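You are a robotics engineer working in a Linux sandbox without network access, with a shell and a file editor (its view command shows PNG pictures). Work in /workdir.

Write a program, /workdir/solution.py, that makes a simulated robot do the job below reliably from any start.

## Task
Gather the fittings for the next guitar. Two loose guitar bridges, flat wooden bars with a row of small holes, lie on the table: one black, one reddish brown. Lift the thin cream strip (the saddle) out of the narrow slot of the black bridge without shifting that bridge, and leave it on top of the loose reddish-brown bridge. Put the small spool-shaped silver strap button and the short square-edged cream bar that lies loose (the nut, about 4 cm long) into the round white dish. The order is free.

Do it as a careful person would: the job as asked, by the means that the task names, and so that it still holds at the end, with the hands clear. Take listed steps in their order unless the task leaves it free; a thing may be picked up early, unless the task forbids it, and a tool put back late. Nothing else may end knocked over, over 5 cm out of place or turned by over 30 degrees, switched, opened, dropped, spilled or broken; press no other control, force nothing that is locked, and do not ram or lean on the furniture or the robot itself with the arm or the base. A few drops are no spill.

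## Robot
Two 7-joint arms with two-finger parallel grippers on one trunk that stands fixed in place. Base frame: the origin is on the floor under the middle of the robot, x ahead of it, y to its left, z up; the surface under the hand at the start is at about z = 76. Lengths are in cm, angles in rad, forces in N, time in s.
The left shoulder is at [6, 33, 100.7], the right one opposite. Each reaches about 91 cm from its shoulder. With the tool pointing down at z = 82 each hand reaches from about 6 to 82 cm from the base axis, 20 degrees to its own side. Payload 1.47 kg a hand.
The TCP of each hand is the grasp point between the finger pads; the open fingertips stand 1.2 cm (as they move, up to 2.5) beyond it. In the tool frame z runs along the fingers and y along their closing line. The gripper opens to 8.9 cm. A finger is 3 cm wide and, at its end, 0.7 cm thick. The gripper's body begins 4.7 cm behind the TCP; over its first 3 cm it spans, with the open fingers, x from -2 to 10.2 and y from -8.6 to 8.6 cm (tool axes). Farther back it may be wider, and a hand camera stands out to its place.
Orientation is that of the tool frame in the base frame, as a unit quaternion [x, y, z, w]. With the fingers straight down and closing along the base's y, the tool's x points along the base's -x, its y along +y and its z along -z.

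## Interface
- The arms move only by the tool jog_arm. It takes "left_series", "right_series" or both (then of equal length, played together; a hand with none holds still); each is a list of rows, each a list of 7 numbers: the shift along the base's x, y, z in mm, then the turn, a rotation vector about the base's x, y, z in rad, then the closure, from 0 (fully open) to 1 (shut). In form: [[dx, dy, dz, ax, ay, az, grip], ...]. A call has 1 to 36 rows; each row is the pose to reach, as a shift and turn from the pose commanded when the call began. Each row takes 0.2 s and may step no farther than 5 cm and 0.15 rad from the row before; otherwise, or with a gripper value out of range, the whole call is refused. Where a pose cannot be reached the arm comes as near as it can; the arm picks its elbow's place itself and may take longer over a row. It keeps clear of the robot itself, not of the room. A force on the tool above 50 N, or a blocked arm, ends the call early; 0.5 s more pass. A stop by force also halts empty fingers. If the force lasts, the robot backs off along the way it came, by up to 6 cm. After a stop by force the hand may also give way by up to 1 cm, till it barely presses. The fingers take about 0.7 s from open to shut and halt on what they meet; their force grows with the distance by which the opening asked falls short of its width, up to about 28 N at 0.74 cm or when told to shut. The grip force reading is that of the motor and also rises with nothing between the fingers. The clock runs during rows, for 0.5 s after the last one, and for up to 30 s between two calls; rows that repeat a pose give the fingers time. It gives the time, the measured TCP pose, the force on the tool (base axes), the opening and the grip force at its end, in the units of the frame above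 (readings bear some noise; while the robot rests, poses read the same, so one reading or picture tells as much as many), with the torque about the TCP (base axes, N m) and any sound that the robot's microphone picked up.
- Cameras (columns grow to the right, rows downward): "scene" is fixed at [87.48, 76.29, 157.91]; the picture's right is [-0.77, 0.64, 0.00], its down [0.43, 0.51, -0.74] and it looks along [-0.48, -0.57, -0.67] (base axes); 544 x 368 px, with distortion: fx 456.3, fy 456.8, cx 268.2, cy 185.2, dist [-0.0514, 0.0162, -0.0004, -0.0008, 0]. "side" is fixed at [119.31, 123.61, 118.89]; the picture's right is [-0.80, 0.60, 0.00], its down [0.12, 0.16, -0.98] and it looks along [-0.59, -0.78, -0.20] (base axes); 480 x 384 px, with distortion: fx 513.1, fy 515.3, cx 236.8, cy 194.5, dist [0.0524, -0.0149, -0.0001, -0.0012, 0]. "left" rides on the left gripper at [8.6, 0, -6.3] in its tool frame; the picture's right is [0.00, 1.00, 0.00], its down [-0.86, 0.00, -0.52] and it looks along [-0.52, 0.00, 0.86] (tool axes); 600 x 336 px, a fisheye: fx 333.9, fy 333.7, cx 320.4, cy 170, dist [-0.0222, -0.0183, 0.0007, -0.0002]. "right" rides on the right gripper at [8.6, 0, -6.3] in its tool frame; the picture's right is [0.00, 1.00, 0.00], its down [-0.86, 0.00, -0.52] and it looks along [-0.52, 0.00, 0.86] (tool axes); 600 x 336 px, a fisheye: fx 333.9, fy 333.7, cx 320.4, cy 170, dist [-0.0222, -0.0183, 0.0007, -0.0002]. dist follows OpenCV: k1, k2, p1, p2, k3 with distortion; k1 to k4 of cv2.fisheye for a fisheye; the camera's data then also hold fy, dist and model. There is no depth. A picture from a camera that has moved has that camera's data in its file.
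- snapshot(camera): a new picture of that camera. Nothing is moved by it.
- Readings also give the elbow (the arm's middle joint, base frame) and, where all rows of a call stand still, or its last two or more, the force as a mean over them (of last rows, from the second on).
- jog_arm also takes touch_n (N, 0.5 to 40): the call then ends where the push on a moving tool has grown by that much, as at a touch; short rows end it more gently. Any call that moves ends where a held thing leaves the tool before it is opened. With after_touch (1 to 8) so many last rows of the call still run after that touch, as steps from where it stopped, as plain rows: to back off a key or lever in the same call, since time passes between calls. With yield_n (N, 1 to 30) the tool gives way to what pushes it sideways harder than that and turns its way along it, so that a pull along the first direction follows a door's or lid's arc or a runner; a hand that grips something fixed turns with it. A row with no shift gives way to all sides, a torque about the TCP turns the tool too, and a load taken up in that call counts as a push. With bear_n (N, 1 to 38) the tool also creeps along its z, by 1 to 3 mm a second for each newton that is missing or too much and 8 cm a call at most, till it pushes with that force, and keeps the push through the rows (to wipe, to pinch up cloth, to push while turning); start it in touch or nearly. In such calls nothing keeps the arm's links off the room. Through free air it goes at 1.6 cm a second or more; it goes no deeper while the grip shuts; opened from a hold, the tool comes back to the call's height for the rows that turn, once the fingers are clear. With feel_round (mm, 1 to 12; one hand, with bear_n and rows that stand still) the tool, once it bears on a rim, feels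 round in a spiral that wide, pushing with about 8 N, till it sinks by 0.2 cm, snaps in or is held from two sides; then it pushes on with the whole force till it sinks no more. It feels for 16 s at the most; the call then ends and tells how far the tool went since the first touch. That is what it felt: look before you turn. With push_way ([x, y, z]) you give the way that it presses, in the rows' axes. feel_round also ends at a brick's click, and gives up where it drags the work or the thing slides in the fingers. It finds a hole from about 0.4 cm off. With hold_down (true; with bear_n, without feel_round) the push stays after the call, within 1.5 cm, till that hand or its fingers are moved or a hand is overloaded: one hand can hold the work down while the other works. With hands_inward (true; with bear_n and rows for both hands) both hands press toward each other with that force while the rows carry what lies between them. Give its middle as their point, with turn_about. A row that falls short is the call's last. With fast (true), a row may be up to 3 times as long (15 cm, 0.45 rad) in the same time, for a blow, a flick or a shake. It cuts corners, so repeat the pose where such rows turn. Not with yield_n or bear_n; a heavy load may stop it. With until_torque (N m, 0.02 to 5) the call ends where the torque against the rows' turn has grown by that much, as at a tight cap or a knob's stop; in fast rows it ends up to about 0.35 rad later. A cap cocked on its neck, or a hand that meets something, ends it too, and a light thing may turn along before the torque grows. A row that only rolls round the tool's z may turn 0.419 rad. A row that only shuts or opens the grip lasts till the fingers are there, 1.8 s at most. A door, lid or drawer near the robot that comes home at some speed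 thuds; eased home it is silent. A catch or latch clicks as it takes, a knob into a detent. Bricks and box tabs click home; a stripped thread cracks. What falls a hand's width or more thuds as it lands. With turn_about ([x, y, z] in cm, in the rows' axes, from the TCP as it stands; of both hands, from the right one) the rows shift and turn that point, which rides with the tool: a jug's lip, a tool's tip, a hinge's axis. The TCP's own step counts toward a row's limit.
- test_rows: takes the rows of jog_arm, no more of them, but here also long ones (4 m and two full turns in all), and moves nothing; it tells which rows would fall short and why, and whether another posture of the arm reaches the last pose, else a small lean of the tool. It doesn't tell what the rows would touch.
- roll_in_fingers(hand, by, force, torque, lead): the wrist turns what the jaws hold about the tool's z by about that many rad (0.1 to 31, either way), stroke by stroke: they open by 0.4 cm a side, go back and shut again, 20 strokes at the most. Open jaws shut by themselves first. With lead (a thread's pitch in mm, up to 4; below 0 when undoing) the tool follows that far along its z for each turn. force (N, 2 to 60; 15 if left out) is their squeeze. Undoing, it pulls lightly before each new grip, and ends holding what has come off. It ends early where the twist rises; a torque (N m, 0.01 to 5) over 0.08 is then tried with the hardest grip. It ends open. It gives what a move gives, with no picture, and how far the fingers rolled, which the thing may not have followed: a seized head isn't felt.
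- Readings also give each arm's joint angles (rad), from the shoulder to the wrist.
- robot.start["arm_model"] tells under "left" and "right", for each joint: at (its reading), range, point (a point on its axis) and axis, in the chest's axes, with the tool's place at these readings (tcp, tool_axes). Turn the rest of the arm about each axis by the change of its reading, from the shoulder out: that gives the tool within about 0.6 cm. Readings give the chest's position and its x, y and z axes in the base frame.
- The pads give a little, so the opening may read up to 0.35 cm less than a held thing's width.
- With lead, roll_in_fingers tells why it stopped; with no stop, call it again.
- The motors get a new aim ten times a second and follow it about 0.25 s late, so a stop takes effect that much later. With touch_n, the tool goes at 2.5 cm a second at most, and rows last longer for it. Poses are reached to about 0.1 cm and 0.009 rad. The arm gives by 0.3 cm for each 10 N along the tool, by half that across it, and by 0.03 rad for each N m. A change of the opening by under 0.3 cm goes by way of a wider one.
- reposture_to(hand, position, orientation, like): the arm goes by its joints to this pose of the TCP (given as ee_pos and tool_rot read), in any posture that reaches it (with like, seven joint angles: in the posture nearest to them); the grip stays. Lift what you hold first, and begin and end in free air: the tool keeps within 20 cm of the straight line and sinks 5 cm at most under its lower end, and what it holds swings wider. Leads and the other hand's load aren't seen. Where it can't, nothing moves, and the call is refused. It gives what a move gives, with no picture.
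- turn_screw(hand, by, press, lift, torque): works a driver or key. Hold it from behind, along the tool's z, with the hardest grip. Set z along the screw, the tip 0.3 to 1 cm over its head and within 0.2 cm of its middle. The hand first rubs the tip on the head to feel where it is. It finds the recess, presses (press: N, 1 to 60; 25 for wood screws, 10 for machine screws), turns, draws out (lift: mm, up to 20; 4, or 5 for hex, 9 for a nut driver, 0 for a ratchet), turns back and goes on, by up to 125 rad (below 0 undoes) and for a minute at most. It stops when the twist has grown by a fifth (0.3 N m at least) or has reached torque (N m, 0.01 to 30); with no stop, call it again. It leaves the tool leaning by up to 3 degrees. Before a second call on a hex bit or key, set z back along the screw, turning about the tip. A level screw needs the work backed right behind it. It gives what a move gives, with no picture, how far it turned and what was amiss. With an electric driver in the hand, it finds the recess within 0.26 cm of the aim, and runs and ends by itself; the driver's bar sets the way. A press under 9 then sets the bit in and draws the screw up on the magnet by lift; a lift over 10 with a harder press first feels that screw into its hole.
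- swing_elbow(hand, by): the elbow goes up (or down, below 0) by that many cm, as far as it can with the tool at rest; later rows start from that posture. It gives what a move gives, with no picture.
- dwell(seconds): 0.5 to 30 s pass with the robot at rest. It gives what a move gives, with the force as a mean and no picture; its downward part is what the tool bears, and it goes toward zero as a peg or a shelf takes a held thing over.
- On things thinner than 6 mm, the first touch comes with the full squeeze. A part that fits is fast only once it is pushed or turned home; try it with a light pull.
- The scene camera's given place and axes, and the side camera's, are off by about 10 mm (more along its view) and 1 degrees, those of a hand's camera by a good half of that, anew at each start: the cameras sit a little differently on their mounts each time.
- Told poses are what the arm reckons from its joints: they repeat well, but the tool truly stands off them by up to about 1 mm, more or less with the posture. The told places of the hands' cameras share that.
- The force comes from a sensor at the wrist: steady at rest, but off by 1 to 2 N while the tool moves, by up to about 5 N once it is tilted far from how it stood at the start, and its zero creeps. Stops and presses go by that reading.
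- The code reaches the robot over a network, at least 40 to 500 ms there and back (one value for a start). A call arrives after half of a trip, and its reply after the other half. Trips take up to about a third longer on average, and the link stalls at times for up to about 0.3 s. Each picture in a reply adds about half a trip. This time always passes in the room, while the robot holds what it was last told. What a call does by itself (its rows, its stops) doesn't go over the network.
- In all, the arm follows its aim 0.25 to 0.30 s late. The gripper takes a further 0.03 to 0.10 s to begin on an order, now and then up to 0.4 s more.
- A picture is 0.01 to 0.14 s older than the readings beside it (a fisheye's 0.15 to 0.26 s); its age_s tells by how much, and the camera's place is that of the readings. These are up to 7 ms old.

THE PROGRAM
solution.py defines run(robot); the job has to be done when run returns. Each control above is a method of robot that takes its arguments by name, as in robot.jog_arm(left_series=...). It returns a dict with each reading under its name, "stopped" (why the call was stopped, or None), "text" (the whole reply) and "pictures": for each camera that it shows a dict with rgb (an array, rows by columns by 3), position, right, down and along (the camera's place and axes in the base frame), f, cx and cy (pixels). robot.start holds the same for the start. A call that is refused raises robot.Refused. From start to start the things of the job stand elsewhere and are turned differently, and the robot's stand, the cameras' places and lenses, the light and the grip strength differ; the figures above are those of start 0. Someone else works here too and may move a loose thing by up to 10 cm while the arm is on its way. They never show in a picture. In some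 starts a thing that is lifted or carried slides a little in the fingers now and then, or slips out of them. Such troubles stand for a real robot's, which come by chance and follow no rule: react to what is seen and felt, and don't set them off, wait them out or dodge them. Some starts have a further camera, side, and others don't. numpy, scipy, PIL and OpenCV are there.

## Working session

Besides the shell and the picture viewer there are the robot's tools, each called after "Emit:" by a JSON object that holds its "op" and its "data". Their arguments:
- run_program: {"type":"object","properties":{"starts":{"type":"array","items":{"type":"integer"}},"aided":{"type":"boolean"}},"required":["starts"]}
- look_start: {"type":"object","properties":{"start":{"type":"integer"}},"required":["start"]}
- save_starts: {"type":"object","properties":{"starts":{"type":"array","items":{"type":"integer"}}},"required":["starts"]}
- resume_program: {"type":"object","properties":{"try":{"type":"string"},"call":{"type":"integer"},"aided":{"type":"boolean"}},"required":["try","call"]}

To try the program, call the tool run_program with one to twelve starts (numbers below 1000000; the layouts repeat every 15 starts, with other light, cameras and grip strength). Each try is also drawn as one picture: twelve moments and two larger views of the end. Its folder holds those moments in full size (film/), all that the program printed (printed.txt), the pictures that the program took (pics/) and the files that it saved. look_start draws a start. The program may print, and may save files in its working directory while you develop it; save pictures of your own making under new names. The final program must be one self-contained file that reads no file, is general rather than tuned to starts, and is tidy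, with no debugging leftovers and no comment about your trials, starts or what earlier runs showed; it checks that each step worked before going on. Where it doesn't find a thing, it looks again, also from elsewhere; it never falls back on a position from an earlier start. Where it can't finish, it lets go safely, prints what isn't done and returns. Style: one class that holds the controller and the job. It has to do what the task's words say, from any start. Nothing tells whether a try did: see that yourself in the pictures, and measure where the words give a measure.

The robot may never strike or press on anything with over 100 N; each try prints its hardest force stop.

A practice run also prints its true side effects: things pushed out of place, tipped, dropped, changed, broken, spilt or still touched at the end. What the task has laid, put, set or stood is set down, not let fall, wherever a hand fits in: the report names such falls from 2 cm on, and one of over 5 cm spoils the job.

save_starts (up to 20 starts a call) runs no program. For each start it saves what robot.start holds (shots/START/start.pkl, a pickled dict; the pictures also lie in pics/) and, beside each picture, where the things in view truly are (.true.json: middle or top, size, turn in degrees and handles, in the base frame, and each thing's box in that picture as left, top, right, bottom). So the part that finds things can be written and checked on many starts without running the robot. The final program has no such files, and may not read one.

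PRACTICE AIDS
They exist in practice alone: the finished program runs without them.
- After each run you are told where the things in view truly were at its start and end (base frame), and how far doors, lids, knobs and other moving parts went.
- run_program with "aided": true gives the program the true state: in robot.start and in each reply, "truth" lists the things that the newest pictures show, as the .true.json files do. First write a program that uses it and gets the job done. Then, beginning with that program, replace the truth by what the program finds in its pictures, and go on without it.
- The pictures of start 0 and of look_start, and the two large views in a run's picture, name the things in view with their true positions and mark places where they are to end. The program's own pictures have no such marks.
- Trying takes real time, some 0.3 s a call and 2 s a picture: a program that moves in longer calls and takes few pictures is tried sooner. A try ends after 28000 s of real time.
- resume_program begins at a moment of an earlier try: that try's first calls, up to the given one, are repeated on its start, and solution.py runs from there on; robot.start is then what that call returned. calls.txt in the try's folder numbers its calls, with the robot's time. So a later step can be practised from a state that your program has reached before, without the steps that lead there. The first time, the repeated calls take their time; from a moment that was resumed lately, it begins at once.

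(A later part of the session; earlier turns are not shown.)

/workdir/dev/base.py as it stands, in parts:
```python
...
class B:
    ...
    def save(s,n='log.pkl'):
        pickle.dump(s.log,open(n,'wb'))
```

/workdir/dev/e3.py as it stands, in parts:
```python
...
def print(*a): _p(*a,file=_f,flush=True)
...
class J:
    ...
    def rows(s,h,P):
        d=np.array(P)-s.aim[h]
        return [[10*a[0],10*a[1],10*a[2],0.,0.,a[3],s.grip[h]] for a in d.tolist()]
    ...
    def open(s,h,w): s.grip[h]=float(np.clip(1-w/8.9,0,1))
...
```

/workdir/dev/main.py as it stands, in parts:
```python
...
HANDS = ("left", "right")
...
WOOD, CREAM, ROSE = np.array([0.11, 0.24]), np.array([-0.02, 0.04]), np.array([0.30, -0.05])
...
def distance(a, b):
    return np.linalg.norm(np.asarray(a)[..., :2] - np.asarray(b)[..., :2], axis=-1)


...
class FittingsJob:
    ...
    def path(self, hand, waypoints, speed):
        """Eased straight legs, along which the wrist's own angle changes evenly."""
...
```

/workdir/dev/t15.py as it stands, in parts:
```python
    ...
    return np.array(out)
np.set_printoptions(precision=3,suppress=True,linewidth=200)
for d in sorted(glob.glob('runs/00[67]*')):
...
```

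```bash
cd /workdir; cat > dev/c1.py <<'E'
import sys,glob,json,numpy as np,cv2
sys.path.insert(0,'dev')
from main import *
from PIL import Image
def survey_pics(d,hand):
    fs=sorted(glob.glob(d+f'/pics/*_{hand}.png'))
    fs=[f for f in fs if not f.split('/')[-1].startswith('000')][:4]
    return [np.asarray(Image.open(f).convert('RGB'),np.float32) for f in fs]
def tints_of(ims):
    rgb=np.vstack([cv2.blur(i,(5,5))[::4,::4] for i in ims])
    r,g,b=np.moveaxis(np.log(rgb+8),-1,0)
    t=np.dstack([r-g,g-b]); ok=(rgb.min(2)>50)&(rgb.max(2)<245)
    return t[ok],rgb[ok]
def old(t):
    wood=WOOD
    for radius in (0.14,0.1,0.07,0.05):
        near=distance(t,wood)<radius
        if near.sum()>200: wood=np.median(t[near],0)
    return wood
def mode(t):
    H,xe,ye=np.histogram2d(t[:,0],t[:,1],bins=100,range=[(-.4,.6),(-.3,.7)])
    H=cv2.GaussianBlur(H,(0,0),2); i,j=np.unravel_index(H.argmax(),H.shape); return np.array([xe[i]+.005,ye[j]+.005])
if __name__=='__main__':
  np.set_printoptions(precision=2,suppress=True)
  seen=set()
  for d in sorted(glob.glob('runs/*_start*'),reverse=True):
    s=d.split('start')[1]
    if s in seen or d<'runs/004': continue
    seen.add(s)
    o=s.ljust(6)
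    for h in HANDS:
        ims=survey_pics(d,h)
        if len(ims)<4: continue
        t,_=tints_of(ims); a,b=old(t)-WOOD,mode(t)-WOOD
        o+=f' {h} old {a} mode {b} {"!!" if distance(a,b)>.04 else "  "}'
    print(o)
E
python dev/c1.py
```

```text
6004   left old [0.02 0.02] mode [0.01 0.02]    right old [0.03 0.01] mode [0.03 0.02]   
5013   left old [0.06 0.02] mode [0.06 0.03]    right old [ 0.08 -0.12] mode [0.2 0.1] !!
4007   left old [-0.05 -0.04] mode [-0.06 -0.03]    right old [-0.02 -0.02] mode [-0.03 -0.02]   
3016   left old [-0.02 -0.02] mode [-0.17 -0.24] !! right old [-0.01 -0.02] mode [-0.01 -0.01]   
2040   left old [-0.02 -0.04] mode [-0.03 -0.03]    right old [-0.04 -0.07] mode [-0.04 -0.07]   
119    left old [-0.01 -0.02] mode [-0.02 -0.02]    right old [-0.07 -0.06] mode [-0.08 -0.05]   
118    left old [-0. -0.] mode [-0.01 -0.  ]    right old [ 0.01 -0.  ] mode [ 0. -0.]   
117    left old [-0.02 -0.02] mode [-0.15 -0.24] !! right old [-0.   -0.04] mode [-0.01 -0.04]   
116    left old [0.02 0.  ] mode [0.03 0.01]    right old [-0.04 -0.03] mode [-0.03 -0.03]   
115    left old [0.03 0.04] mode [-0.09 -0.17] !! right old [0.05 0.03] mode [0.06 0.04]   
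114    left old [-0.02 -0.05] mode [-0.03 -0.05]    right old [-0.01 -0.04] mode [-0.02 -0.04]   
113    left old [-0.    0.04] mode [-0.01  0.04]    right old [-0.  0.] mode [-0.01  0.01]   
112    left old [ 0.01 -0.04] mode [ 0.   -0.04]    right old [-0.03 -0.05] mode [-0.03 -0.05]   
111    left old [0.05 0.02] mode [0.05 0.02]    right old [ 0. -0.] mode [ 0. -0.]   
110    left old [-0.   -0.02] mode [-0.01 -0.01]    right old [-0.03 -0.04] mode [-0.03 -0.03]   
109    left old [-0.01  0.02] mode [-0.02  0.02]    right old [0.03 0.02] mode [0.03 0.02]   
108    left old [-0.02 -0.06] mode [-0.03 -0.06]    right old [-0.01 -0.05] mode [-0.02 -0.04]   
107    left old [-0.01 -0.03] mode [-0.01 -0.02]    right old [0.09 0.02] mode [0.08 0.03]   
106    left old [-0.05 -0.  ] mode [-0.17 -0.21] !! right old [-0.03 -0.05] mode [-0.03 -0.04]   
105    left old [0.02 0.01] mode [0.01 0.02]    right old [ 0.   -0.01] mode [ 0. -0.]   
47     left old [0.01 0.04] mode [0.   0.04]   
42     left old [ 0.   -0.02] mode [-0.13 -0.23] !!
33     left old [-0.02  0.01] mode [-0.02  0.01]   
32     left old [-0.05 -0.  ] mode [-0.06 -0.  ]   
45     left old [ 0.   -0.06] mode [ 0.   -0.05]    right old [ 0.01 -0.05] mode [ 0.   -0.05]   
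44     left old [0.02 0.01] mode [0.01 0.01]    right old [ 0.01 -0.01] mode [ 0.   -0.01]   
41     left old [-0.02 -0.01] mode [-0.02 -0.  ]    right old [-0.03 -0.03] mode [-0.03 -0.03]   
40     left old [0.06 0.06] mode [-0.06 -0.14] !! right old [0.04 0.03] mode [0.05 0.03]   
37     left old [-0.  0.] mode [-0.01  0.01]    right old [0.01 0.02] mode [0.   0.03]   
51     left old [ 0.   -0.02] mode [ 0.   -0.02]    right old [ 0.03 -0.02] mode [ 0.03 -0.02]   
49     left old [-0.06 -0.06] mode [-0.07 -0.06]    right old [-0.04 -0.05] mode [-0.03 -0.04]   
46     left old [ 0.02 -0.01] mode [-0.1 -0.2] !! right old [ 0.01 -0.02] mode [ 0.   -0.02]   
38     left old [-0.02 -0.  ] mode [-0.03 -0.  ]    right old [-0.01 -0.  ] mode [-0.02 -0.  ]   
43     left old [0.02 0.01] mode [0.01 0.02]    right old [-0.    0.01] mode [-0.01  0.01]   
35     left old [-0.   -0.06] mode [-0.01 -0.05]    right old [ 0.03 -0.04] mode [ 0.03 -0.04]   
34     left old [0.02 0.06] mode [0.01 0.05]    right old [-0.05 -0.03] mode [-0.04 -0.02]   
36     left old [-0.01  0.01] mode [-0.01  0.01]    right old [-0.02 -0.01] mode [-0.02 -0.  ]   
31     left old [ 0.06 -0.02] mode [-0.07 -0.23] !! right old [-0.02 -0.07] mode [-0.02 -0.06]   
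30     left old [0.1 0.1] mode [0.1  0.11]    right old [0.11 0.08] mode [0.1  0.08]   
39     left old [-0.02 -0.03] mode [-0.03 -0.03]    right old [ 0.02 -0.01] mode [ 0.01 -0.  ]   
7      left old [0.02 0.04] mode [0.01 0.04]    right old [-0.02  0.  ] mode [-0.02  0.01]   
29     left old [0.02 0.06] mode [0.03 0.05]    right old [ 0.01 -0.  ] mode [ 0. -0.]   
27     left old [0.02 0.  ] mode [-0.1 -0.2] !! right old [ 0.02 -0.01] mode [ 0.01 -0.01]   
26     left old [0.03 0.1 ] mode [0.04 0.11]    right old [0.01 0.06] mode [0.   0.05]   
25     left old [ 0.01 -0.05] mode [-0.12 -0.27] !! right old [-0.01 -0.04] mode [-0.01 -0.03]   
24     left old [ 0.02 -0.01] mode [ 0.01 -0.  ]    right old [ 0.01 -0.02] mode [ 0.01 -0.01]   
23     left old [0.08 0.05] mode [0.08 0.05]    right old [0.05 0.04] mode [0.05 0.04]   
28     left old [0.05 0.01] mode [0.05 0.01]    right old [0.06 0.  ] mode [0.07 0.01]   
22     left old [0.02 0.01] mode [0.01 0.01]    right old [-0.06 -0.05] mode [-0.06 -0.05]   
21     left old [0.   0.03] mode [0.   0.04]    right old [-0.    0.01] mode [-0.01  0.02]   
20     left old [ 0.   -0.04] mode [ 0.   -0.04]    right old [-0.03 -0.03] mode [-0.03 -0.03]   
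19     left old [-0.01 -0.03] mode [-0.02 -0.03]    right old [-0.01 -0.02] mode [-0.02 -0.02]   
18     left old [0.03 0.04] mode [0.03 0.04]    right old [0.05 0.05] mode [0.05 0.04]   
17     left old [0.06 0.08] mode [0.06 0.08]    right old [0.02 0.02] mode [0.03 0.03]   
16     left old [ 0.01 -0.  ] mode [-0.13 -0.22] !! right old [-0.04 -0.03] mode [-0.04 -0.03]   
0      left old [-0.01  0.03] mode [-0.02  0.03]    right old [0.01 0.04] mode [0.01 0.04]   
9      left old [0.02 0.02] mode [0.01 0.02]    right old [0.03 0.01] mode [0.04 0.02]   
8      left old [-0.02 -0.06] mode [-0.13 -0.24] !! right old [-0.05 -0.05] mode [-0.06 -0.04]   
6      left old [0.01 0.  ] mode [0.   0.01]    right old [-0.08 -0.04] mode [-0.09 -0.04]   
5      left old [-0.02 -0.08] mode [-0.13 -0.26] !! right old [-0.05 -0.05] mode [-0.06 -0.05]   
3      left old [-0.   -0.04] mode [-0.14 -0.25] !! right old [-0.01 -0.03] mode [-0.01 -0.03]   
2      left old [ 0.01 -0.01] mode [ 0.   -0.01]    right old [-0.03 -0.03] mode [-0.03 -0.02]   
15     left old [ 0.   -0.01] mode [ 0. -0.]    right old [-0.01 -0.02] mode [-0.02 -0.02]   
13     left old [ 0.   -0.05] mode [ 0.   -0.04]    right old [-0.08 -0.09] mode [-0.08 -0.08]   
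12     left old [ 0.   -0.01] mode [-0.12 -0.2 ] !! right old [ 0.02 -0.01] mode [ 0.03 -0.01]   
11     left old [0.01 0.04] mode [0.01 0.04]    right old [-0.03 -0.01] mode [-0.03 -0.  ]   
10     left old [-0.06 -0.05] mode [-0.17 -0.23] !! right old [0.03 0.01] mode [0.03 0.01]   
4      left old [0.01 0.  ] mode [0.01 0.01]    right old [0.03 0.  ] mode [0.03 0.01]   
14     left old [0.03 0.04] mode [-0.09 -0.17] !! right old [0.02 0.01] mode [0.01 0.02]   
1      left old [0.05 0.05] mode [-0.08 -0.16] !! right old [0.05 0.02] mode [0.05 0.02]   
```

```bash
cd /workdir; cat > dev/pics.py <<'E'
import sys,glob
from PIL import Image, ImageDraw
d,lo,hi=sys.argv[1],int(sys.argv[2]),int(sys.argv[3]); cols=int(sys.argv[4]) if len(sys.argv)>4 else 4
ns=[f for f in sorted(glob.glob(f'runs/{d}/pics/*.png')) if lo<=int(f.split('/')[-1].split('_')[0])<=hi]
W=1600//cols; H=W*336//600
m=Image.new('RGB',(W*cols,H*((len(ns)+cols-1)//cols)))
for k,n in enumerate(ns):
    im=Image.open(n).convert('RGB').resize((W,H)); ImageDraw.Draw(im).text((4,4),n.split('/')[-1],fill='yellow'); m.paste(im,(k%cols*W,k//cols*H))
m.save('/tmp/m.png'); print(len(ns))
E
ls runs/016_start117/pics | grep png | tr '\n' ' '; python dev/pics.py 016_start117 105 400 5
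```

```text
000_left.png 000_right.png 000_scene.png 000_side.png 010_right.png 013_right.png 017_right.png 020_right.png 024_right.png 028_right.png 039_right.png 042_right.png 050_right.png 054_right.png 057_right.png 068_right.png 071_right.png 080_right.png 090_left.png 093_left.png 097_left.png 100_left.png 104_left.png 107_left.png 115_left.png 122_left.png 125_left.png 129_left.png 132_left.png 142_left.png 146_left.png 149_left.png 156_left.png 159_left.png 162_left.png 171_left.png 175_left.png 178_left.png 190_left.png 194_left.png 197_left.png 201_left.png 205_left.png 208_left.png 214_left.png 218_left.png 221_left.png 225_left.png 228_left.png 232_left.png 242_left.png 245_left.png 248_left.png 251_left.png 260_left.png 268_right.png 271_right.png 34
```

View /tmp/m.png

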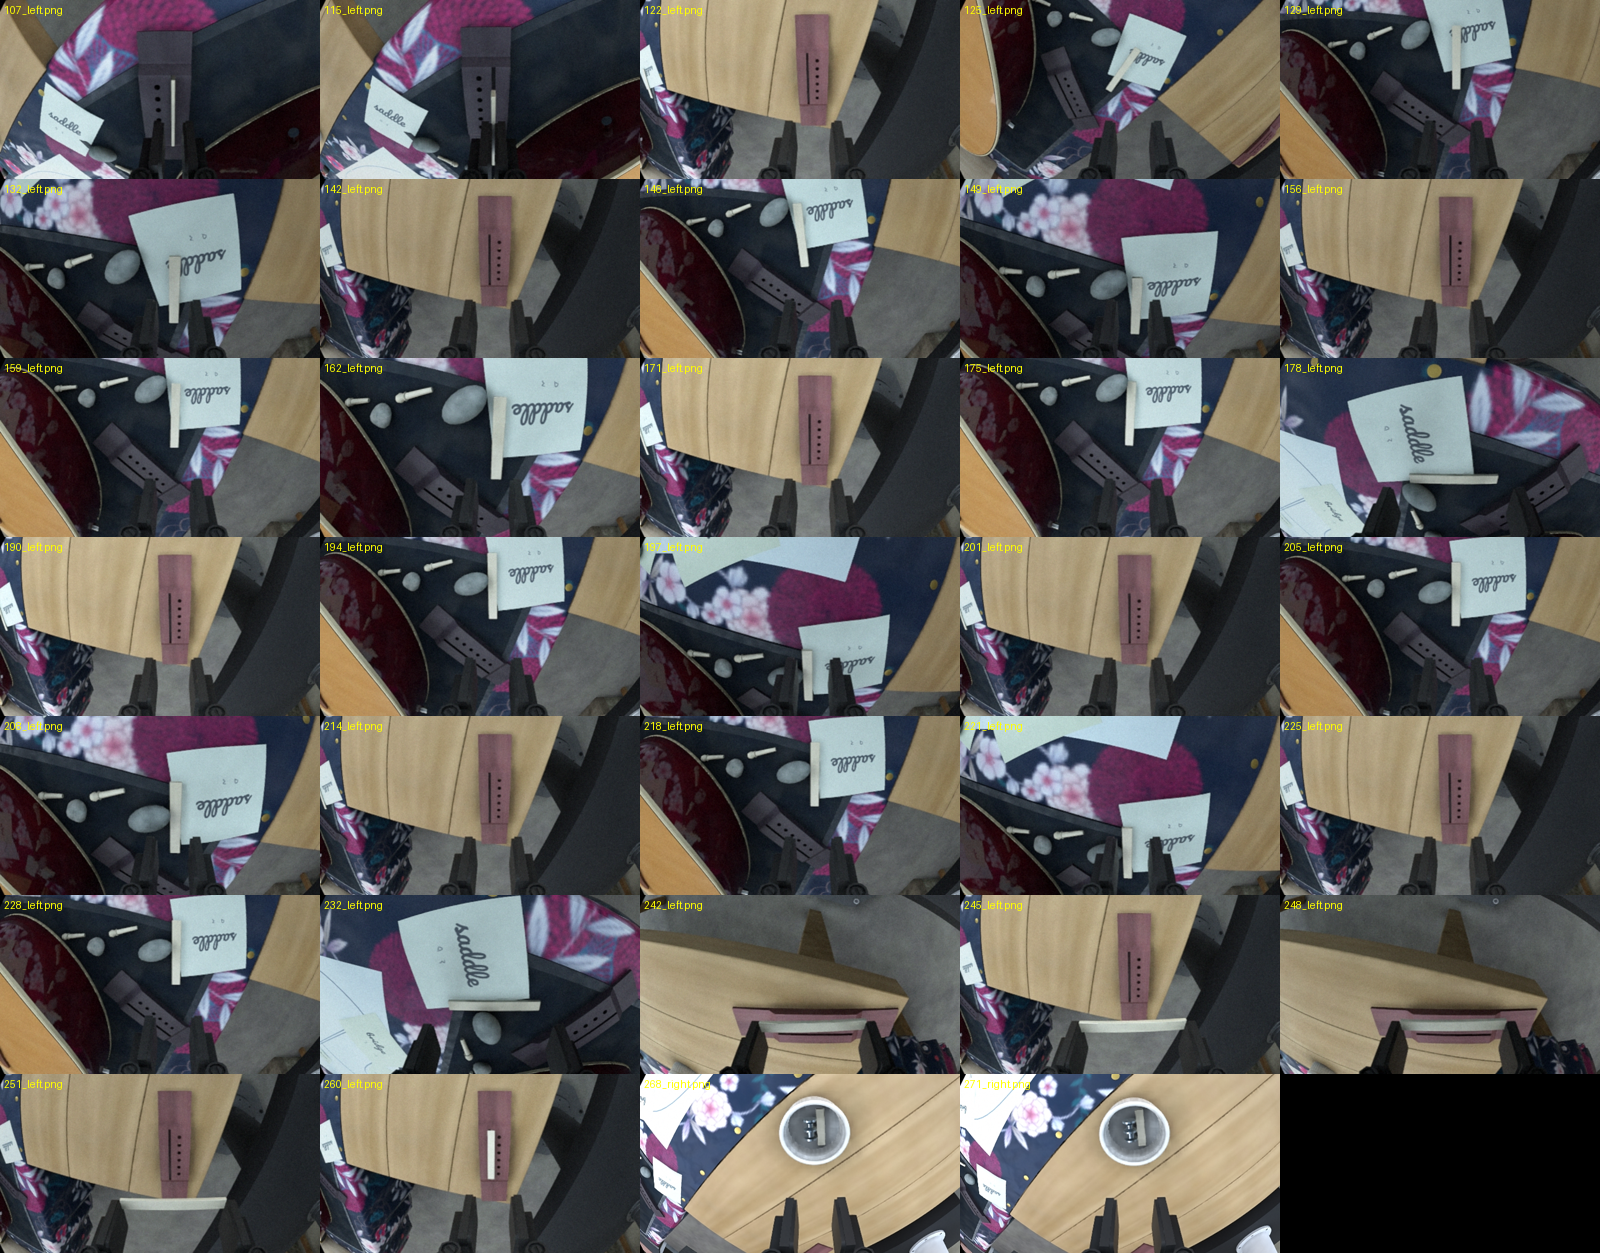

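```bash
cd /workdir; cat > /tmp/a.py <<'E'
import glob
from PIL import Image, ImageDraw
ds=sorted(glob.glob('runs/01[56]_start*'),key=lambda d:int(d.split('start')[1]))
m=Image.new('RGB',(160*10,440*2))
k=0
for d in ds:
    fs=[f for f in sorted(glob.glob(d+'/pics/*_left.png')) if '/000_' not in f]
    slip='slipped' in open(d+'/printed.txt').read()
    # first picture after the big gap in numbering
    ns=[int(f.split('/')[-1][:3]) for f in fs]
    i=next(i for i in range(5,len(ns)) if 7<=ns[i]-ns[i-1]<=11)
    im=Image.open(fs[i]).convert('RGB').crop((285,130,365,336)).resize((160,412),Image.LANCZOS)
    m.paste(im,(k%10*160,k//10*440+20)); ImageDraw.Draw(m).text((k%10*160+4,k//10*440+4),d.split('start')[1]+(' SLIP' if slip else ''),fill='yellow'); k+=1
m.save('/tmp/m.png')
E
python /tmp/a.py; for s in 015_start106 016_start113 016_start117 016_start4007 016_start6004; do echo $s; sed -n '84,98p' runs/$s/calls.txt | tr '\n' ';'; echo; done
```

```text
015_start106
84 156.7 s snapshot;85 157.7 s test_rows;86 159.5 s jog_arm;87 159.8 s snapshot;88 161.3 s jog_arm;89 165.5 s jog_arm;90 166.5 s jog_arm;91 167.7 s jog_arm;92 169.3 s jog_arm;93 170.8 s jog_arm;94 171.1 s snapshot;95 171.6 s test_rows;96 175.1 s jog_arm;97 175.4 s test_rows;98 179.8 s jog_arm;
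016_start113
84 123.8 s snapshot;85 124.6 s test_rows;86 126.0 s jog_arm;87 126.1 s snapshot;88 127.3 s jog_arm;89 131.3 s jog_arm;90 132.1 s jog_arm;91 133.2 s jog_arm;92 134.6 s jog_arm;93 136.0 s jog_arm;94 136.1 s snapshot;95 136.3 s test_rows;96 138.4 s jog_arm;97 138.5 s test_rows;98 144.9 s jog_arm;
016_start117
84 151.0 s test_rows;85 155.4 s jog_arm;86 155.5 s snapshot;87 156.2 s test_rows;88 157.6 s jog_arm;89 157.7 s snapshot;90 158.9 s jog_arm;91 162.8 s jog_arm;92 163.6 s jog_arm;93 165.0 s jog_arm;94 166.4 s jog_arm;95 167.6 s jog_arm;96 167.6 s snapshot;97 167.8 s test_rows;98 170.7 s jog_arm;
016_start4007
84 144.5 s snapshot;85 145.5 s test_rows;86 147.3 s jog_arm;87 147.6 s snapshot;88 149.0 s jog_arm;89 153.0 s jog_arm;90 154.0 s jog_arm;91 155.4 s jog_arm;92 157.0 s jog_arm;93 158.4 s jog_arm;94 158.6 s snapshot;95 159.0 s test_rows;96 166.6 s jog_arm;97 166.8 s test_rows;98 168.6 s jog_arm;
016_start6004
84 137.6 s snapshot;85 138.5 s test_rows;86 140.2 s jog_arm;87 140.3 s snapshot;88 141.7 s jog_arm;89 145.8 s jog_arm;90 146.7 s jog_arm;91 147.8 s jog_arm;92 149.4 s jog_arm;93 150.9 s jog_arm;94 151.1 s snapshot;95 151.4 s test_rows;96 157.8 s jog_arm;97 158.0 s test_rows;98 160.7 s jog_arm;
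```

View /tmp/m.png

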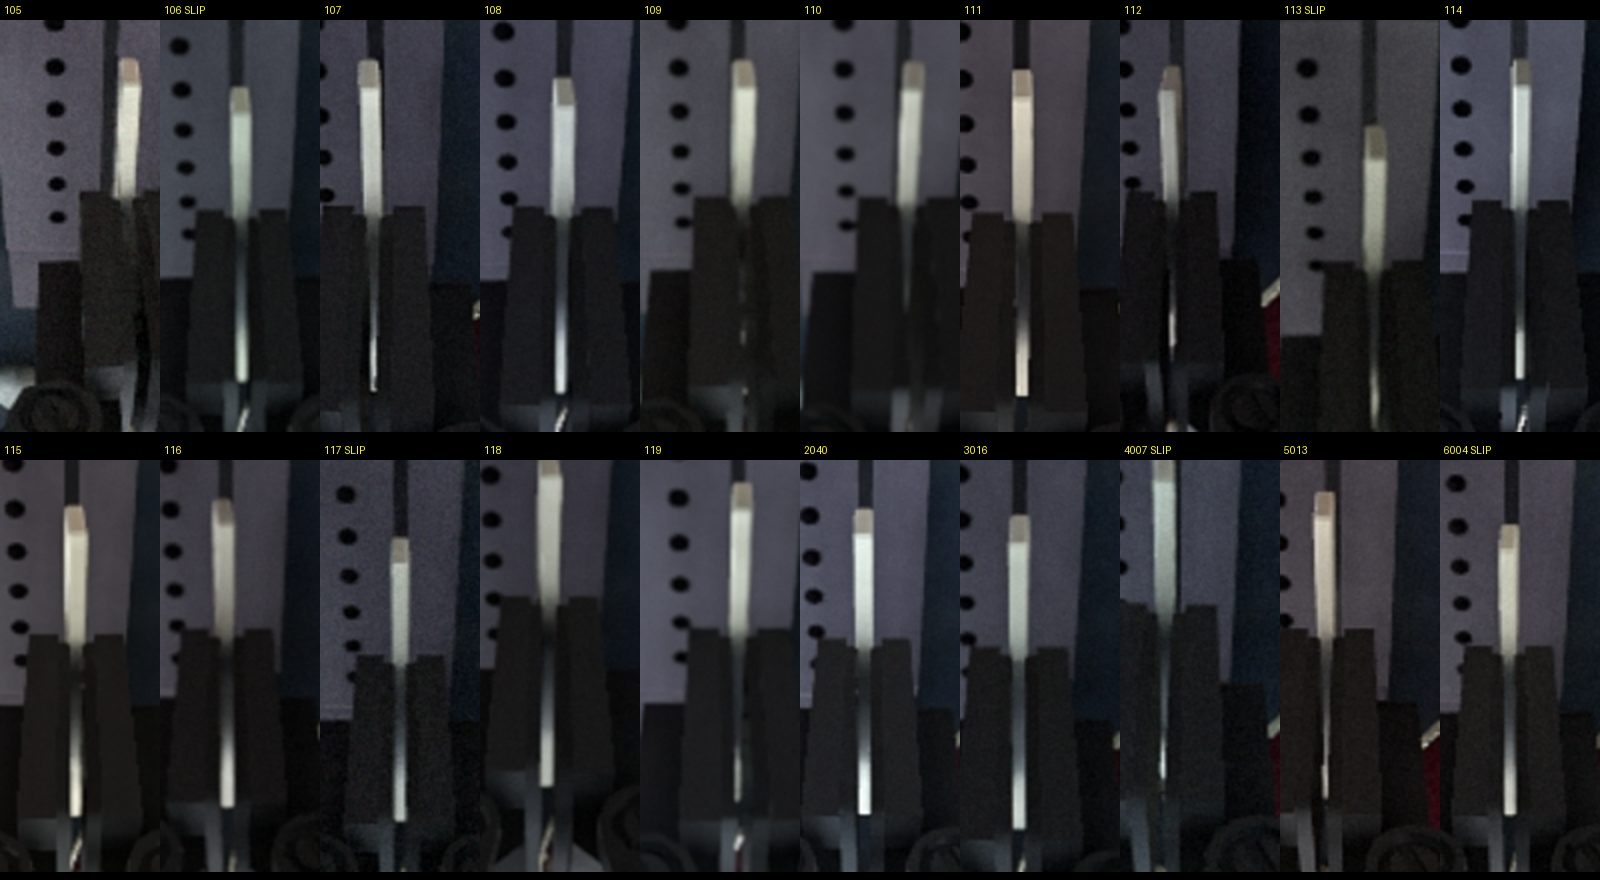

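Emit:
{"op": "save_starts", "data": {"starts": [5013,7001,7002,7003,7004,7005,7006,7007,7008,7009,7010,7011,7012,7013,7014,7015,7016,7017,7018,7019]}}

```text
shots/5013: start.pkl, pics/000_scene.true.json, pics/000_right.true.json, pics/000_left.true.json, pics/000_side.true.json
shots/7001: start.pkl, pics/000_scene.true.json, pics/000_right.true.json, pics/000_left.true.json, pics/000_side.true.json
shots/7002: start.pkl, pics/000_scene.true.json, pics/000_right.true.json, pics/000_left.true.json, pics/000_side.true.json
shots/7003: start.pkl, pics/000_scene.true.json, pics/000_right.true.json, pics/000_left.true.json, pics/000_side.true.json
shots/7004: start.pkl, pics/000_scene.true.json, pics/000_right.true.json, pics/000_left.true.json, pics/000_side.true.json
shots/7005: start.pkl, pics/000_scene.true.json, pics/000_right.true.json, pics/000_left.true.json, pics/000_side.true.json
shots/7006: start.pkl, pics/000_scene.true.json, pics/000_right.true.json, pics/000_left.true.json, pics/000_side.true.json
shots/7007: start.pkl, pics/000_scene.true.json, pics/000_right.true.json, pics/000_left.true.json, pics/000_side.true.json
shots/7008: start.pkl, pics/000_scene.true.json, pics/000_right.true.json, pics/000_left.true.json, pics/000_side.true.json
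shots/7009: start.pkl, pics/000_scene.true.json, pics/000_right.true.json, pics/000_left.true.json, pics/000_side.true.json
shots/7010: start.pkl, pics/000_scene.true.json, pics/000_right.true.json, pics/000_left.true.json, pics/000_side.true.json
shots/7011: start.pkl, pics/000_scene.true.json, pics/000_right.true.json, pics/000_left.true.json, pics/000_side.true.json
shots/7012: start.pkl, pics/000_scene.true.json, pics/000_right.true.json, pics/000_left.true.json, pics/000_side.true.json
shots/7013: start.pkl, pics/000_scene.true.json, pics/000_right.true.json, pics/000_left.true.json, pics/000_side.true.json
shots/7014: start.pkl, pics/000_scene.true.json, pics/000_right.true.json, pics/000_left.true.json, pics/000_side.true.json
shots/7015: start.pkl, pics/000_scene.true.json, pics/000_right.true.json, pics/000_left.true.json, pics/000_side.true.json
shots/7016: start.pkl, pics/000_scene.true.json, pics/000_right.true.json, pics/000_left.true.json, pics/000_side.true.json
shots/7017: start.pkl, pics/000_scene.true.json, pics/000_right.true.json, pics/000_left.true.json, pics/000_side.true.json
shots/7018: start.pkl, pics/000_scene.true.json, pics/000_right.true.json, pics/000_left.true.json, pics/000_side.true.json
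shots/7019: start.pkl, pics/000_scene.true.json, pics/000_right.true.json, pics/000_left.true.json, pics/000_side.true.json
```

```bash
ls /workdir/shots | wc -l; ls /workdir/shots/7001 /workdir/shots/7001/pics
```

```text
40
/workdir/shots/7001:
pics
start.pkl

/workdir/shots/7001/pics:
000_left.json
000_left.png
000_left.true.json
000_right.json
000_right.png
000_right.true.json
000_scene.json
000_scene.png
000_scene.true.json
000_side.json
000_side.png
000_side.true.json
```

Emit:
{"op": "save_starts", "data": {"starts": [7020,7021,7022,7023,7024,7025,7026,7027,7028,7029,7030,7031,7032,7033,7034,7035,7036,7037,7038,7039]}}

```text
shots/7020: start.pkl, pics/000_scene.true.json, pics/000_right.true.json, pics/000_left.true.json, pics/000_side.true.json
shots/7021: start.pkl, pics/000_scene.true.json, pics/000_right.true.json, pics/000_left.true.json, pics/000_side.true.json
shots/7022: start.pkl, pics/000_scene.true.json, pics/000_right.true.json, pics/000_left.true.json, pics/000_side.true.json
shots/7023: start.pkl, pics/000_scene.true.json, pics/000_right.true.json, pics/000_left.true.json, pics/000_side.true.json
shots/7024: start.pkl, pics/000_scene.true.json, pics/000_right.true.json, pics/000_left.true.json, pics/000_side.true.json
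shots/7025: start.pkl, pics/000_scene.true.json, pics/000_right.true.json, pics/000_left.true.json, pics/000_side.true.json
shots/7026: start.pkl, pics/000_scene.true.json, pics/000_right.true.json, pics/000_left.true.json, pics/000_side.true.json
shots/7027: start.pkl, pics/000_scene.true.json, pics/000_right.true.json, pics/000_left.true.json, pics/000_side.true.json
shots/7028: start.pkl, pics/000_scene.true.json, pics/000_right.true.json, pics/000_left.true.json, pics/000_side.true.json
shots/7029: start.pkl, pics/000_scene.true.json, pics/000_right.true.json, pics/000_left.true.json, pics/000_side.true.json
shots/7030: start.pkl, pics/000_scene.true.json, pics/000_right.true.json, pics/000_left.true.json, pics/000_side.true.json
shots/7031: start.pkl, pics/000_scene.true.json, pics/000_right.true.json, pics/000_left.true.json, pics/000_side.true.json
shots/7032: start.pkl, pics/000_scene.true.json, pics/000_right.true.json, pics/000_left.true.json, pics/000_side.true.json
shots/7033: start.pkl, pics/000_scene.true.json, pics/000_right.true.json, pics/000_left.true.json, pics/000_side.true.json
shots/7034: start.pkl, pics/000_scene.true.json, pics/000_right.true.json, pics/000_left.true.json, pics/000_side.true.json
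shots/7035: start.pkl, pics/000_scene.true.json, pics/000_right.true.json, pics/000_left.true.json, pics/000_side.true.json
shots/7036: start.pkl, pics/000_scene.true.json, pics/000_right.true.json, pics/000_left.true.json, pics/000_side.true.json
shots/7037: start.pkl, pics/000_scene.true.json, pics/000_right.true.json, pics/000_left.true.json, pics/000_side.true.json
shots/7038: start.pkl, pics/000_scene.true.json, pics/000_right.true.json, pics/000_left.true.json, pics/000_side.true.json
shots/7039: start.pkl, pics/000_scene.true.json, pics/000_right.true.json, pics/000_left.true.json, pics/000_side.true.json
```

Emit:
{"op": "save_starts", "data": {"starts": [7040,7041,7042,7043,7044,7045,7046,7047,7048,7049,7050,7051,7052,7053,7054,7055,7056,7057,7058,7059]}}

```text
shots/7040: start.pkl, pics/000_scene.true.json, pics/000_right.true.json, pics/000_left.true.json, pics/000_side.true.json
shots/7041: start.pkl, pics/000_scene.true.json, pics/000_right.true.json, pics/000_left.true.json, pics/000_side.true.json
shots/7042: start.pkl, pics/000_scene.true.json, pics/000_right.true.json, pics/000_left.true.json, pics/000_side.true.json
shots/7043: start.pkl, pics/000_scene.true.json, pics/000_right.true.json, pics/000_left.true.json, pics/000_side.true.json
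shots/7044: start.pkl, pics/000_scene.true.json, pics/000_right.true.json, pics/000_left.true.json, pics/000_side.true.json
shots/7045: start.pkl, pics/000_scene.true.json, pics/000_right.true.json, pics/000_left.true.json, pics/000_side.true.json
shots/7046: start.pkl, pics/000_scene.true.json, pics/000_right.true.json, pics/000_left.true.json, pics/000_side.true.json
shots/7047: start.pkl, pics/000_scene.true.json, pics/000_right.true.json, pics/000_left.true.json, pics/000_side.true.json
shots/7048: start.pkl, pics/000_scene.true.json, pics/000_right.true.json, pics/000_left.true.json, pics/000_side.true.json
shots/7049: start.pkl, pics/000_scene.true.json, pics/000_right.true.json, pics/000_left.true.json, pics/000_side.true.json
shots/7050: start.pkl, pics/000_scene.true.json, pics/000_right.true.json, pics/000_left.true.json, pics/000_side.true.json
shots/7051: start.pkl, pics/000_scene.true.json, pics/000_right.true.json, pics/000_left.true.json, pics/000_side.true.json
shots/7052: start.pkl, pics/000_scene.true.json, pics/000_right.true.json, pics/000_left.true.json, pics/000_side.true.json
shots/7053: start.pkl, pics/000_scene.true.json, pics/000_right.true.json, pics/000_left.true.json, pics/000_side.true.json
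shots/7054: start.pkl, pics/000_scene.true.json, pics/000_right.true.json, pics/000_left.true.json, pics/000_side.true.json
shots/7055: start.pkl, pics/000_scene.true.json, pics/000_right.true.json, pics/000_left.true.json, pics/000_side.true.json
shots/7056: start.pkl, pics/000_scene.true.json, pics/000_right.true.json, pics/000_left.true.json, pics/000_side.true.json
shots/7057: start.pkl, pics/000_scene.true.json, pics/000_right.true.json, pics/000_left.true.json, pics/000_side.true.json
shots/7058: start.pkl, pics/000_scene.true.json, pics/000_right.true.json, pics/000_left.true.json, pics/000_side.true.json
shots/7059: start.pkl, pics/000_scene.true.json, pics/000_right.true.json, pics/000_left.true.json, pics/000_side.true.json
```

Emit:
{"op": "save_starts", "data": {"starts": [7060,7061,7062,7063,7064,7065,7066,7067,7068,7069,7070,7071,7072,7073,7074,7075,7076,7077,7078,7079]}}

```text
shots/7060: start.pkl, pics/000_scene.true.json, pics/000_right.true.json, pics/000_left.true.json, pics/000_side.true.json
shots/7061: start.pkl, pics/000_scene.true.json, pics/000_right.true.json, pics/000_left.true.json, pics/000_side.true.json
shots/7062: start.pkl, pics/000_scene.true.json, pics/000_right.true.json, pics/000_left.true.json, pics/000_side.true.json
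shots/7063: start.pkl, pics/000_scene.true.json, pics/000_right.true.json, pics/000_left.true.json, pics/000_side.true.json
shots/7064: start.pkl, pics/000_scene.true.json, pics/000_right.true.json, pics/000_left.true.json, pics/000_side.true.json
shots/7065: start.pkl, pics/000_scene.true.json, pics/000_right.true.json, pics/000_left.true.json, pics/000_side.true.json
shots/7066: start.pkl, pics/000_scene.true.json, pics/000_right.true.json, pics/000_left.true.json, pics/000_side.true.json
shots/7067: start.pkl, pics/000_scene.true.json, pics/000_right.true.json, pics/000_left.true.json, pics/000_side.true.json
shots/7068: start.pkl, pics/000_scene.true.json, pics/000_right.true.json, pics/000_left.true.json, pics/000_side.true.json
shots/7069: start.pkl, pics/000_scene.true.json, pics/000_right.true.json, pics/000_left.true.json, pics/000_side.true.json
shots/7070: start.pkl, pics/000_scene.true.json, pics/000_right.true.json, pics/000_left.true.json, pics/000_side.true.json
shots/7071: start.pkl, pics/000_scene.true.json, pics/000_right.true.json, pics/000_left.true.json, pics/000_side.true.json
shots/7072: start.pkl, pics/000_scene.true.json, pics/000_right.true.json, pics/000_left.true.json, pics/000_side.true.json
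shots/7073: start.pkl, pics/000_scene.true.json, pics/000_right.true.json, pics/000_left.true.json, pics/000_side.true.json
shots/7074: start.pkl, pics/000_scene.true.json, pics/000_right.true.json, pics/000_left.true.json, pics/000_side.true.json
shots/7075: start.pkl, pics/000_scene.true.json, pics/000_right.true.json, pics/000_left.true.json, pics/000_side.true.json
shots/7076: start.pkl, pics/000_scene.true.json, pics/000_right.true.json, pics/000_left.true.json, pics/000_side.true.json
shots/7077: start.pkl, pics/000_scene.true.json, pics/000_right.true.json, pics/000_left.true.json, pics/000_side.true.json
shots/7078: start.pkl, pics/000_scene.true.json, pics/000_right.true.json, pics/000_left.true.json, pics/000_side.true.json
shots/7079: start.pkl, pics/000_scene.true.json, pics/000_right.true.json, pics/000_left.true.json, pics/000_side.true.json
```

Emit:
{"op": "save_starts", "data": {"starts": [7080,7081,7082,7083,7084,7085,7086,7087,7088,7089,7090,7091,7092,7093,7094,7095,7096,7097,7098,7099]}}

```text
shots/7080: start.pkl, pics/000_scene.true.json, pics/000_right.true.json, pics/000_left.true.json, pics/000_side.true.json
shots/7081: start.pkl, pics/000_scene.true.json, pics/000_right.true.json, pics/000_left.true.json, pics/000_side.true.json
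shots/7082: start.pkl, pics/000_scene.true.json, pics/000_right.true.json, pics/000_left.true.json, pics/000_side.true.json
shots/7083: start.pkl, pics/000_scene.true.json, pics/000_right.true.json, pics/000_left.true.json, pics/000_side.true.json
shots/7084: start.pkl, pics/000_scene.true.json, pics/000_right.true.json, pics/000_left.true.json, pics/000_side.true.json
shots/7085: start.pkl, pics/000_scene.true.json, pics/000_right.true.json, pics/000_left.true.json, pics/000_side.true.json
shots/7086: start.pkl, pics/000_scene.true.json, pics/000_right.true.json, pics/000_left.true.json, pics/000_side.true.json
shots/7087: start.pkl, pics/000_scene.true.json, pics/000_right.true.json, pics/000_left.true.json, pics/000_side.true.json
shots/7088: start.pkl, pics/000_scene.true.json, pics/000_right.true.json, pics/000_left.true.json, pics/000_side.true.json
shots/7089: start.pkl, pics/000_scene.true.json, pics/000_right.true.json, pics/000_left.true.json, pics/000_side.true.json
shots/7090: start.pkl, pics/000_scene.true.json, pics/000_right.true.json, pics/000_left.true.json, pics/000_side.true.json
shots/7091: start.pkl, pics/000_scene.true.json, pics/000_right.true.json, pics/000_left.true.json, pics/000_side.true.json
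shots/7092: start.pkl, pics/000_scene.true.json, pics/000_right.true.json, pics/000_left.true.json, pics/000_side.true.json
shots/7093: start.pkl, pics/000_scene.true.json, pics/000_right.true.json, pics/000_left.true.json, pics/000_side.true.json
shots/7094: start.pkl, pics/000_scene.true.json, pics/000_right.true.json, pics/000_left.true.json, pics/000_side.true.json
shots/7095: start.pkl, pics/000_scene.true.json, pics/000_right.true.json, pics/000_left.true.json, pics/000_side.true.json
shots/7096: start.pkl, pics/000_scene.true.json, pics/000_right.true.json, pics/000_left.true.json, pics/000_side.true.json
shots/7097: start.pkl, pics/000_scene.true.json, pics/000_right.true.json, pics/000_left.true.json, pics/000_side.true.json
shots/7098: start.pkl, pics/000_scene.true.json, pics/000_right.true.json, pics/000_left.true.json, pics/000_side.true.json
shots/7099: start.pkl, pics/000_scene.true.json, pics/000_right.true.json, pics/000_left.true.json, pics/000_side.true.json
```

```bash
cd /workdir; cat > /tmp/a.py <<'E'
import glob,sys
sys.path.insert(0,'dev')
from c1 import *
from PIL import ImageDraw
ds=sorted((d for d in glob.glob('shots/*') if int(d[6:])>5000),key=lambda d:int(d[6:]))
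m=Image.new('RGB',(1600,90*10)); rows=[]
for k,d in enumerate(ds):
    im=Image.open(d+'/pics/000_right.png').convert('RGB'); a=np.asarray(im,np.float32)
    t,rgb=tints_of([a]); w=mode(t); sel=distance(t,w)<.04
    g=a.mean(2); noise=np.median(abs(g-cv2.medianBlur(g,3))[g>60])
    rows.append((int(d[6:]),*(w-WOOD),np.median(rgb[sel][:,1]),noise))
    m.paste(im.resize((160,90)),(k%10*160,k//10*90)); ImageDraw.Draw(m).text((k%10*160+2,k//10*90+2),d[6:],fill='blue')
m.save('/tmp/m.png'); r=np.array(rows); np.set_printoptions(precision=2,suppress=True)
for c,n in ((1,'rg'),(2,'gb'),(3,'G'),(4,'noise')):
    o=np.argsort(r[:,c]); print(n,'sd',r[:,c].std().round(3),'low',[(int(r[i,0]),round(r[i,c],2)) for i in o[:4]],'high',[(int(r[i,0]),round(r[i,c],2)) for i in o[-4:]])
E
python /tmp/a.py | sed 's/np.float64//g'
```

```text
rg sd 0.038 low [(7041, (-0.09)), (7099, (-0.09)), (7093, (-0.06)), (7020, (-0.04))] high [(7019, (0.07)), (7011, (0.08)), (7089, (0.08)), (5013, (0.19))]
gb sd 0.042 low [(7099, (-0.22)), (7041, (-0.16)), (7034, (-0.07)), (7071, (-0.06))] high [(7028, (0.06)), (7098, (0.06)), (7004, (0.09)), (5013, (0.1))]
G sd 19.905 low [(7002, (132.6)), (7038, (134.28)), (7005, (135.36)), (7003, (136.92))] high [(7073, (208.0)), (7039, (209.92)), (7051, (212.66)), (7027, (217.0))]
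noise sd 0.224 low [(5013, (0.33)), (7002, (0.33)), (7007, (0.33)), (7004, (0.33))] high [(7056, (1.0)), (7095, (1.0)), (7072, (1.0)), (7079, (1.0))]
```

View /tmp/m.png

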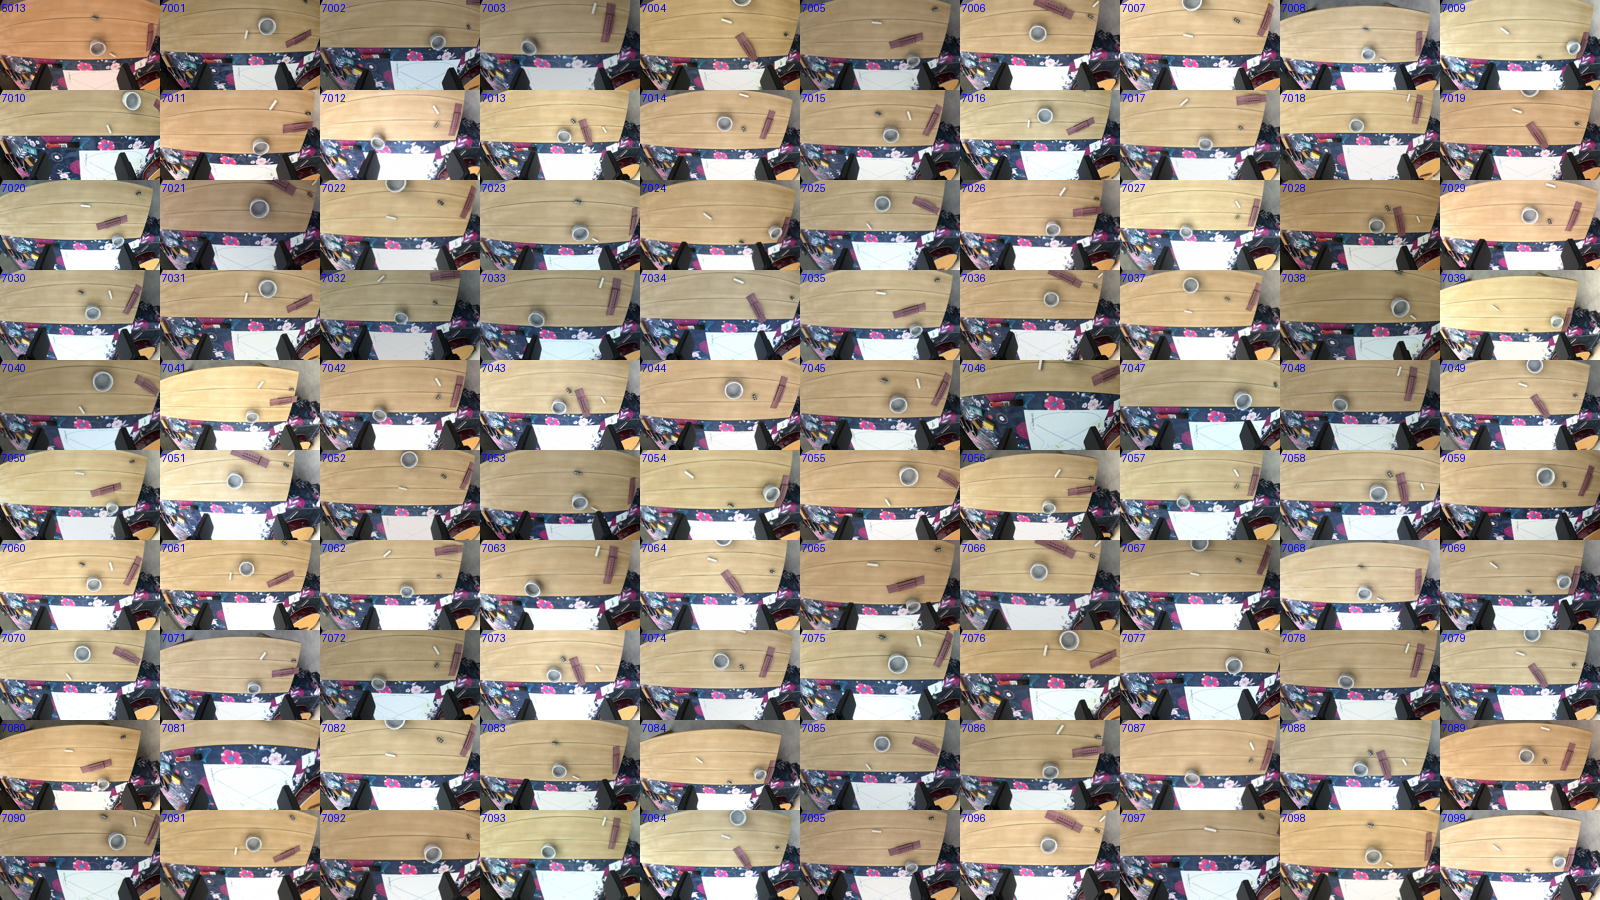

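```bash
cd /workdir; cp dev/main.py dev/main_v3.py; cat > dev/c2.py <<'E'
from c1 import *
from scipy.spatial import KDTree
GREY=np.array([-0.02,0.03])
def new(t,p=0.5):
    casts=np.mgrid[-0.3:0.3:25j,-0.3:0.3:25j].reshape(2,-1).T
    tree=KDTree(t[::5])
    wood,grey=(tree.query_ball_point(casts+tint,r,return_length=True) for tint,r in ((WOOD,0.04),(GREY,0.07)))
    s=wood*grey**p; k=s.argmax(); w=WOOD+casts[k]
    margin=s[distance(casts,casts[k])>0.13].max()/s[k]
    for radius in (0.07,0.05): w=np.median(t[distance(t,w)<radius],0)
    return w,margin
np.set_printoptions(precision=2,suppress=True)
rng=np.random.default_rng(0); seen=set(); res={p:[] for p in (0.5,1)}; bad_old=0;n=0
for d in sorted(glob.glob('runs/*_start*'),reverse=True):
    s=d.split('start')[1]
    if s in seen or d<'runs/004' or d[5:8]=='014': continue
    seen.add(s)
    for h in HANDS:
        ims=survey_pics(d,h)
        if len(ims)<4: continue
        t,_=tints_of(ims); ref=old(t) if (s,h)!=('5013','right') else mode(t)
        for trial in range(4):
            c=rng.uniform(-.17,.17,2)*(trial>0); e=rng.uniform(.7,1.25) if trial else 1
            if trial: c=c-(ref-WOOD)
            g=np.exp([c[0],0,-c[1]]); g=g/g.prod()**(1/3)*e
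            t2,_=tints_of([np.clip((i+8)*g-8,0,255).astype(np.float32) for i in ims])
            bad_old+=distance(old(t2),ref+c)>.04; n+=1
            for p in res:
                w,m=new(t2,p); res[p].append((distance(w,ref+c),m))
                if res[p][-1][0]>.04: print(s,h,p,c,round(e,2),w-ref-c,round(m,2))
print('old bad',bad_old,'of',n)
for p in res: r=np.array(res[p]); print(p,'bad',(r[:,0]>.04).sum(),'margin pct',np.percentile(r[:,1],[50,90,99,100]))
E
cd /workdir; PYTHONPATH=dev python dev/c2.py
```

```text
Traceback (most recent call last):
  File "/workdir/dev/c2.py", line 1, in <module>
    from c1 import *
  File "/workdir/dev/c1.py", line 1, in <module>
    import sys,glob,json,numpy as np,cv2
ModuleNotFoundError: No module named 'cv2'
```

```bash
cd /workdir; python dev/c2.py
```

```text
2040 left 0.5 [0.15 0.2 ] 1.23 [-0.13 -0.23] 0.88
114 right 0.5 [ 0.18 -0.07] 1.23 [0.01 0.04] 0.53
114 right 1 [ 0.18 -0.07] 1.23 [0.01 0.04] 0.29
106 right 0.5 [0.19 0.07] 1.24 [-0.11 -0.2 ] 0.78
40 left 0.5 [0.11 0.04] 1.16 [-0.11 -0.2 ] 0.25
40 left 1 [0.11 0.04] 1.16 [-0.11 -0.2 ] 0.16
43 left 0.5 [ 0.09 -0.01] 1.23 [-0.13 -0.21] 0.84
27 left 0.5 [0.14 0.05] 1.2 [-0.13 -0.21] 0.58
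27 left 1 [0.14 0.05] 1.2 [-0.13 -0.21] 0.9
21 left 0.5 [0.15 0.12] 1.14 [-0.13 -0.22] 0.84
12 left 0.5 [0.03 0.08] 1.2 [-0.12 -0.2 ] 0.65
12 left 1 [0.03 0.08] 1.2 [-0.12 -0.2 ] 0.92
10 left 0.5 [ 0.15 -0.04] 1.17 [-0.11 -0.18] 0.61
10 left 1 [ 0.15 -0.04] 1.17 [-0.11 -0.18] 0.98
old bad 90 of 552
0.5 bad 9 margin pct [0.21 0.38 0.81 0.97]
1 bad 5 margin pct [0.09 0.21 0.67 0.98]
```

```bash
cd /workdir; python - <<'E'
s=open('dev/c2.py').read()
s=s.replace("t2,_=tints_of([np.clip((i+8)*g-8,0,255).astype(np.float32) for i in ims])",
"""rgb=np.vstack([cv2.blur(np.clip((i+8)*g-8,0,255).astype(np.float32),(5,5))[::4,::4] for i in ims])
            r_,g_,b_=np.moveaxis(np.log(rgb+8),-1,0); t2=np.dstack([r_-g_,g_-b_])[(rgb.min(2)>50)&(rgb.min(2)<215)]""")
s=s.replace(">.04: print",">.06: print").replace("(r[:,0]>.04).sum()","(r[:,0]>.06).sum(),np.percentile(r[:,0],[50,90,99,100]).round(3)").replace("precision=2","precision=3")
open('dev/c3.py','w').write(s)
E
python dev/c3.py
```

```text
40 left 0.5 [0.109 0.038] 1.16 [-0.114 -0.203] 0.26
40 left 1 [0.109 0.038] 1.16 [-0.114 -0.203] 0.28
10 left 0.5 [ 0.149 -0.04 ] 1.17 [-0.108 -0.176] 0.82
old bad 86 of 552
0.5 bad 2 [0.    0.004 0.021 0.233] margin pct [0.202 0.364 0.717 0.996]
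1 bad 1 [0.    0.004 0.018 0.233] margin pct [0.091 0.196 0.435 0.771]
```

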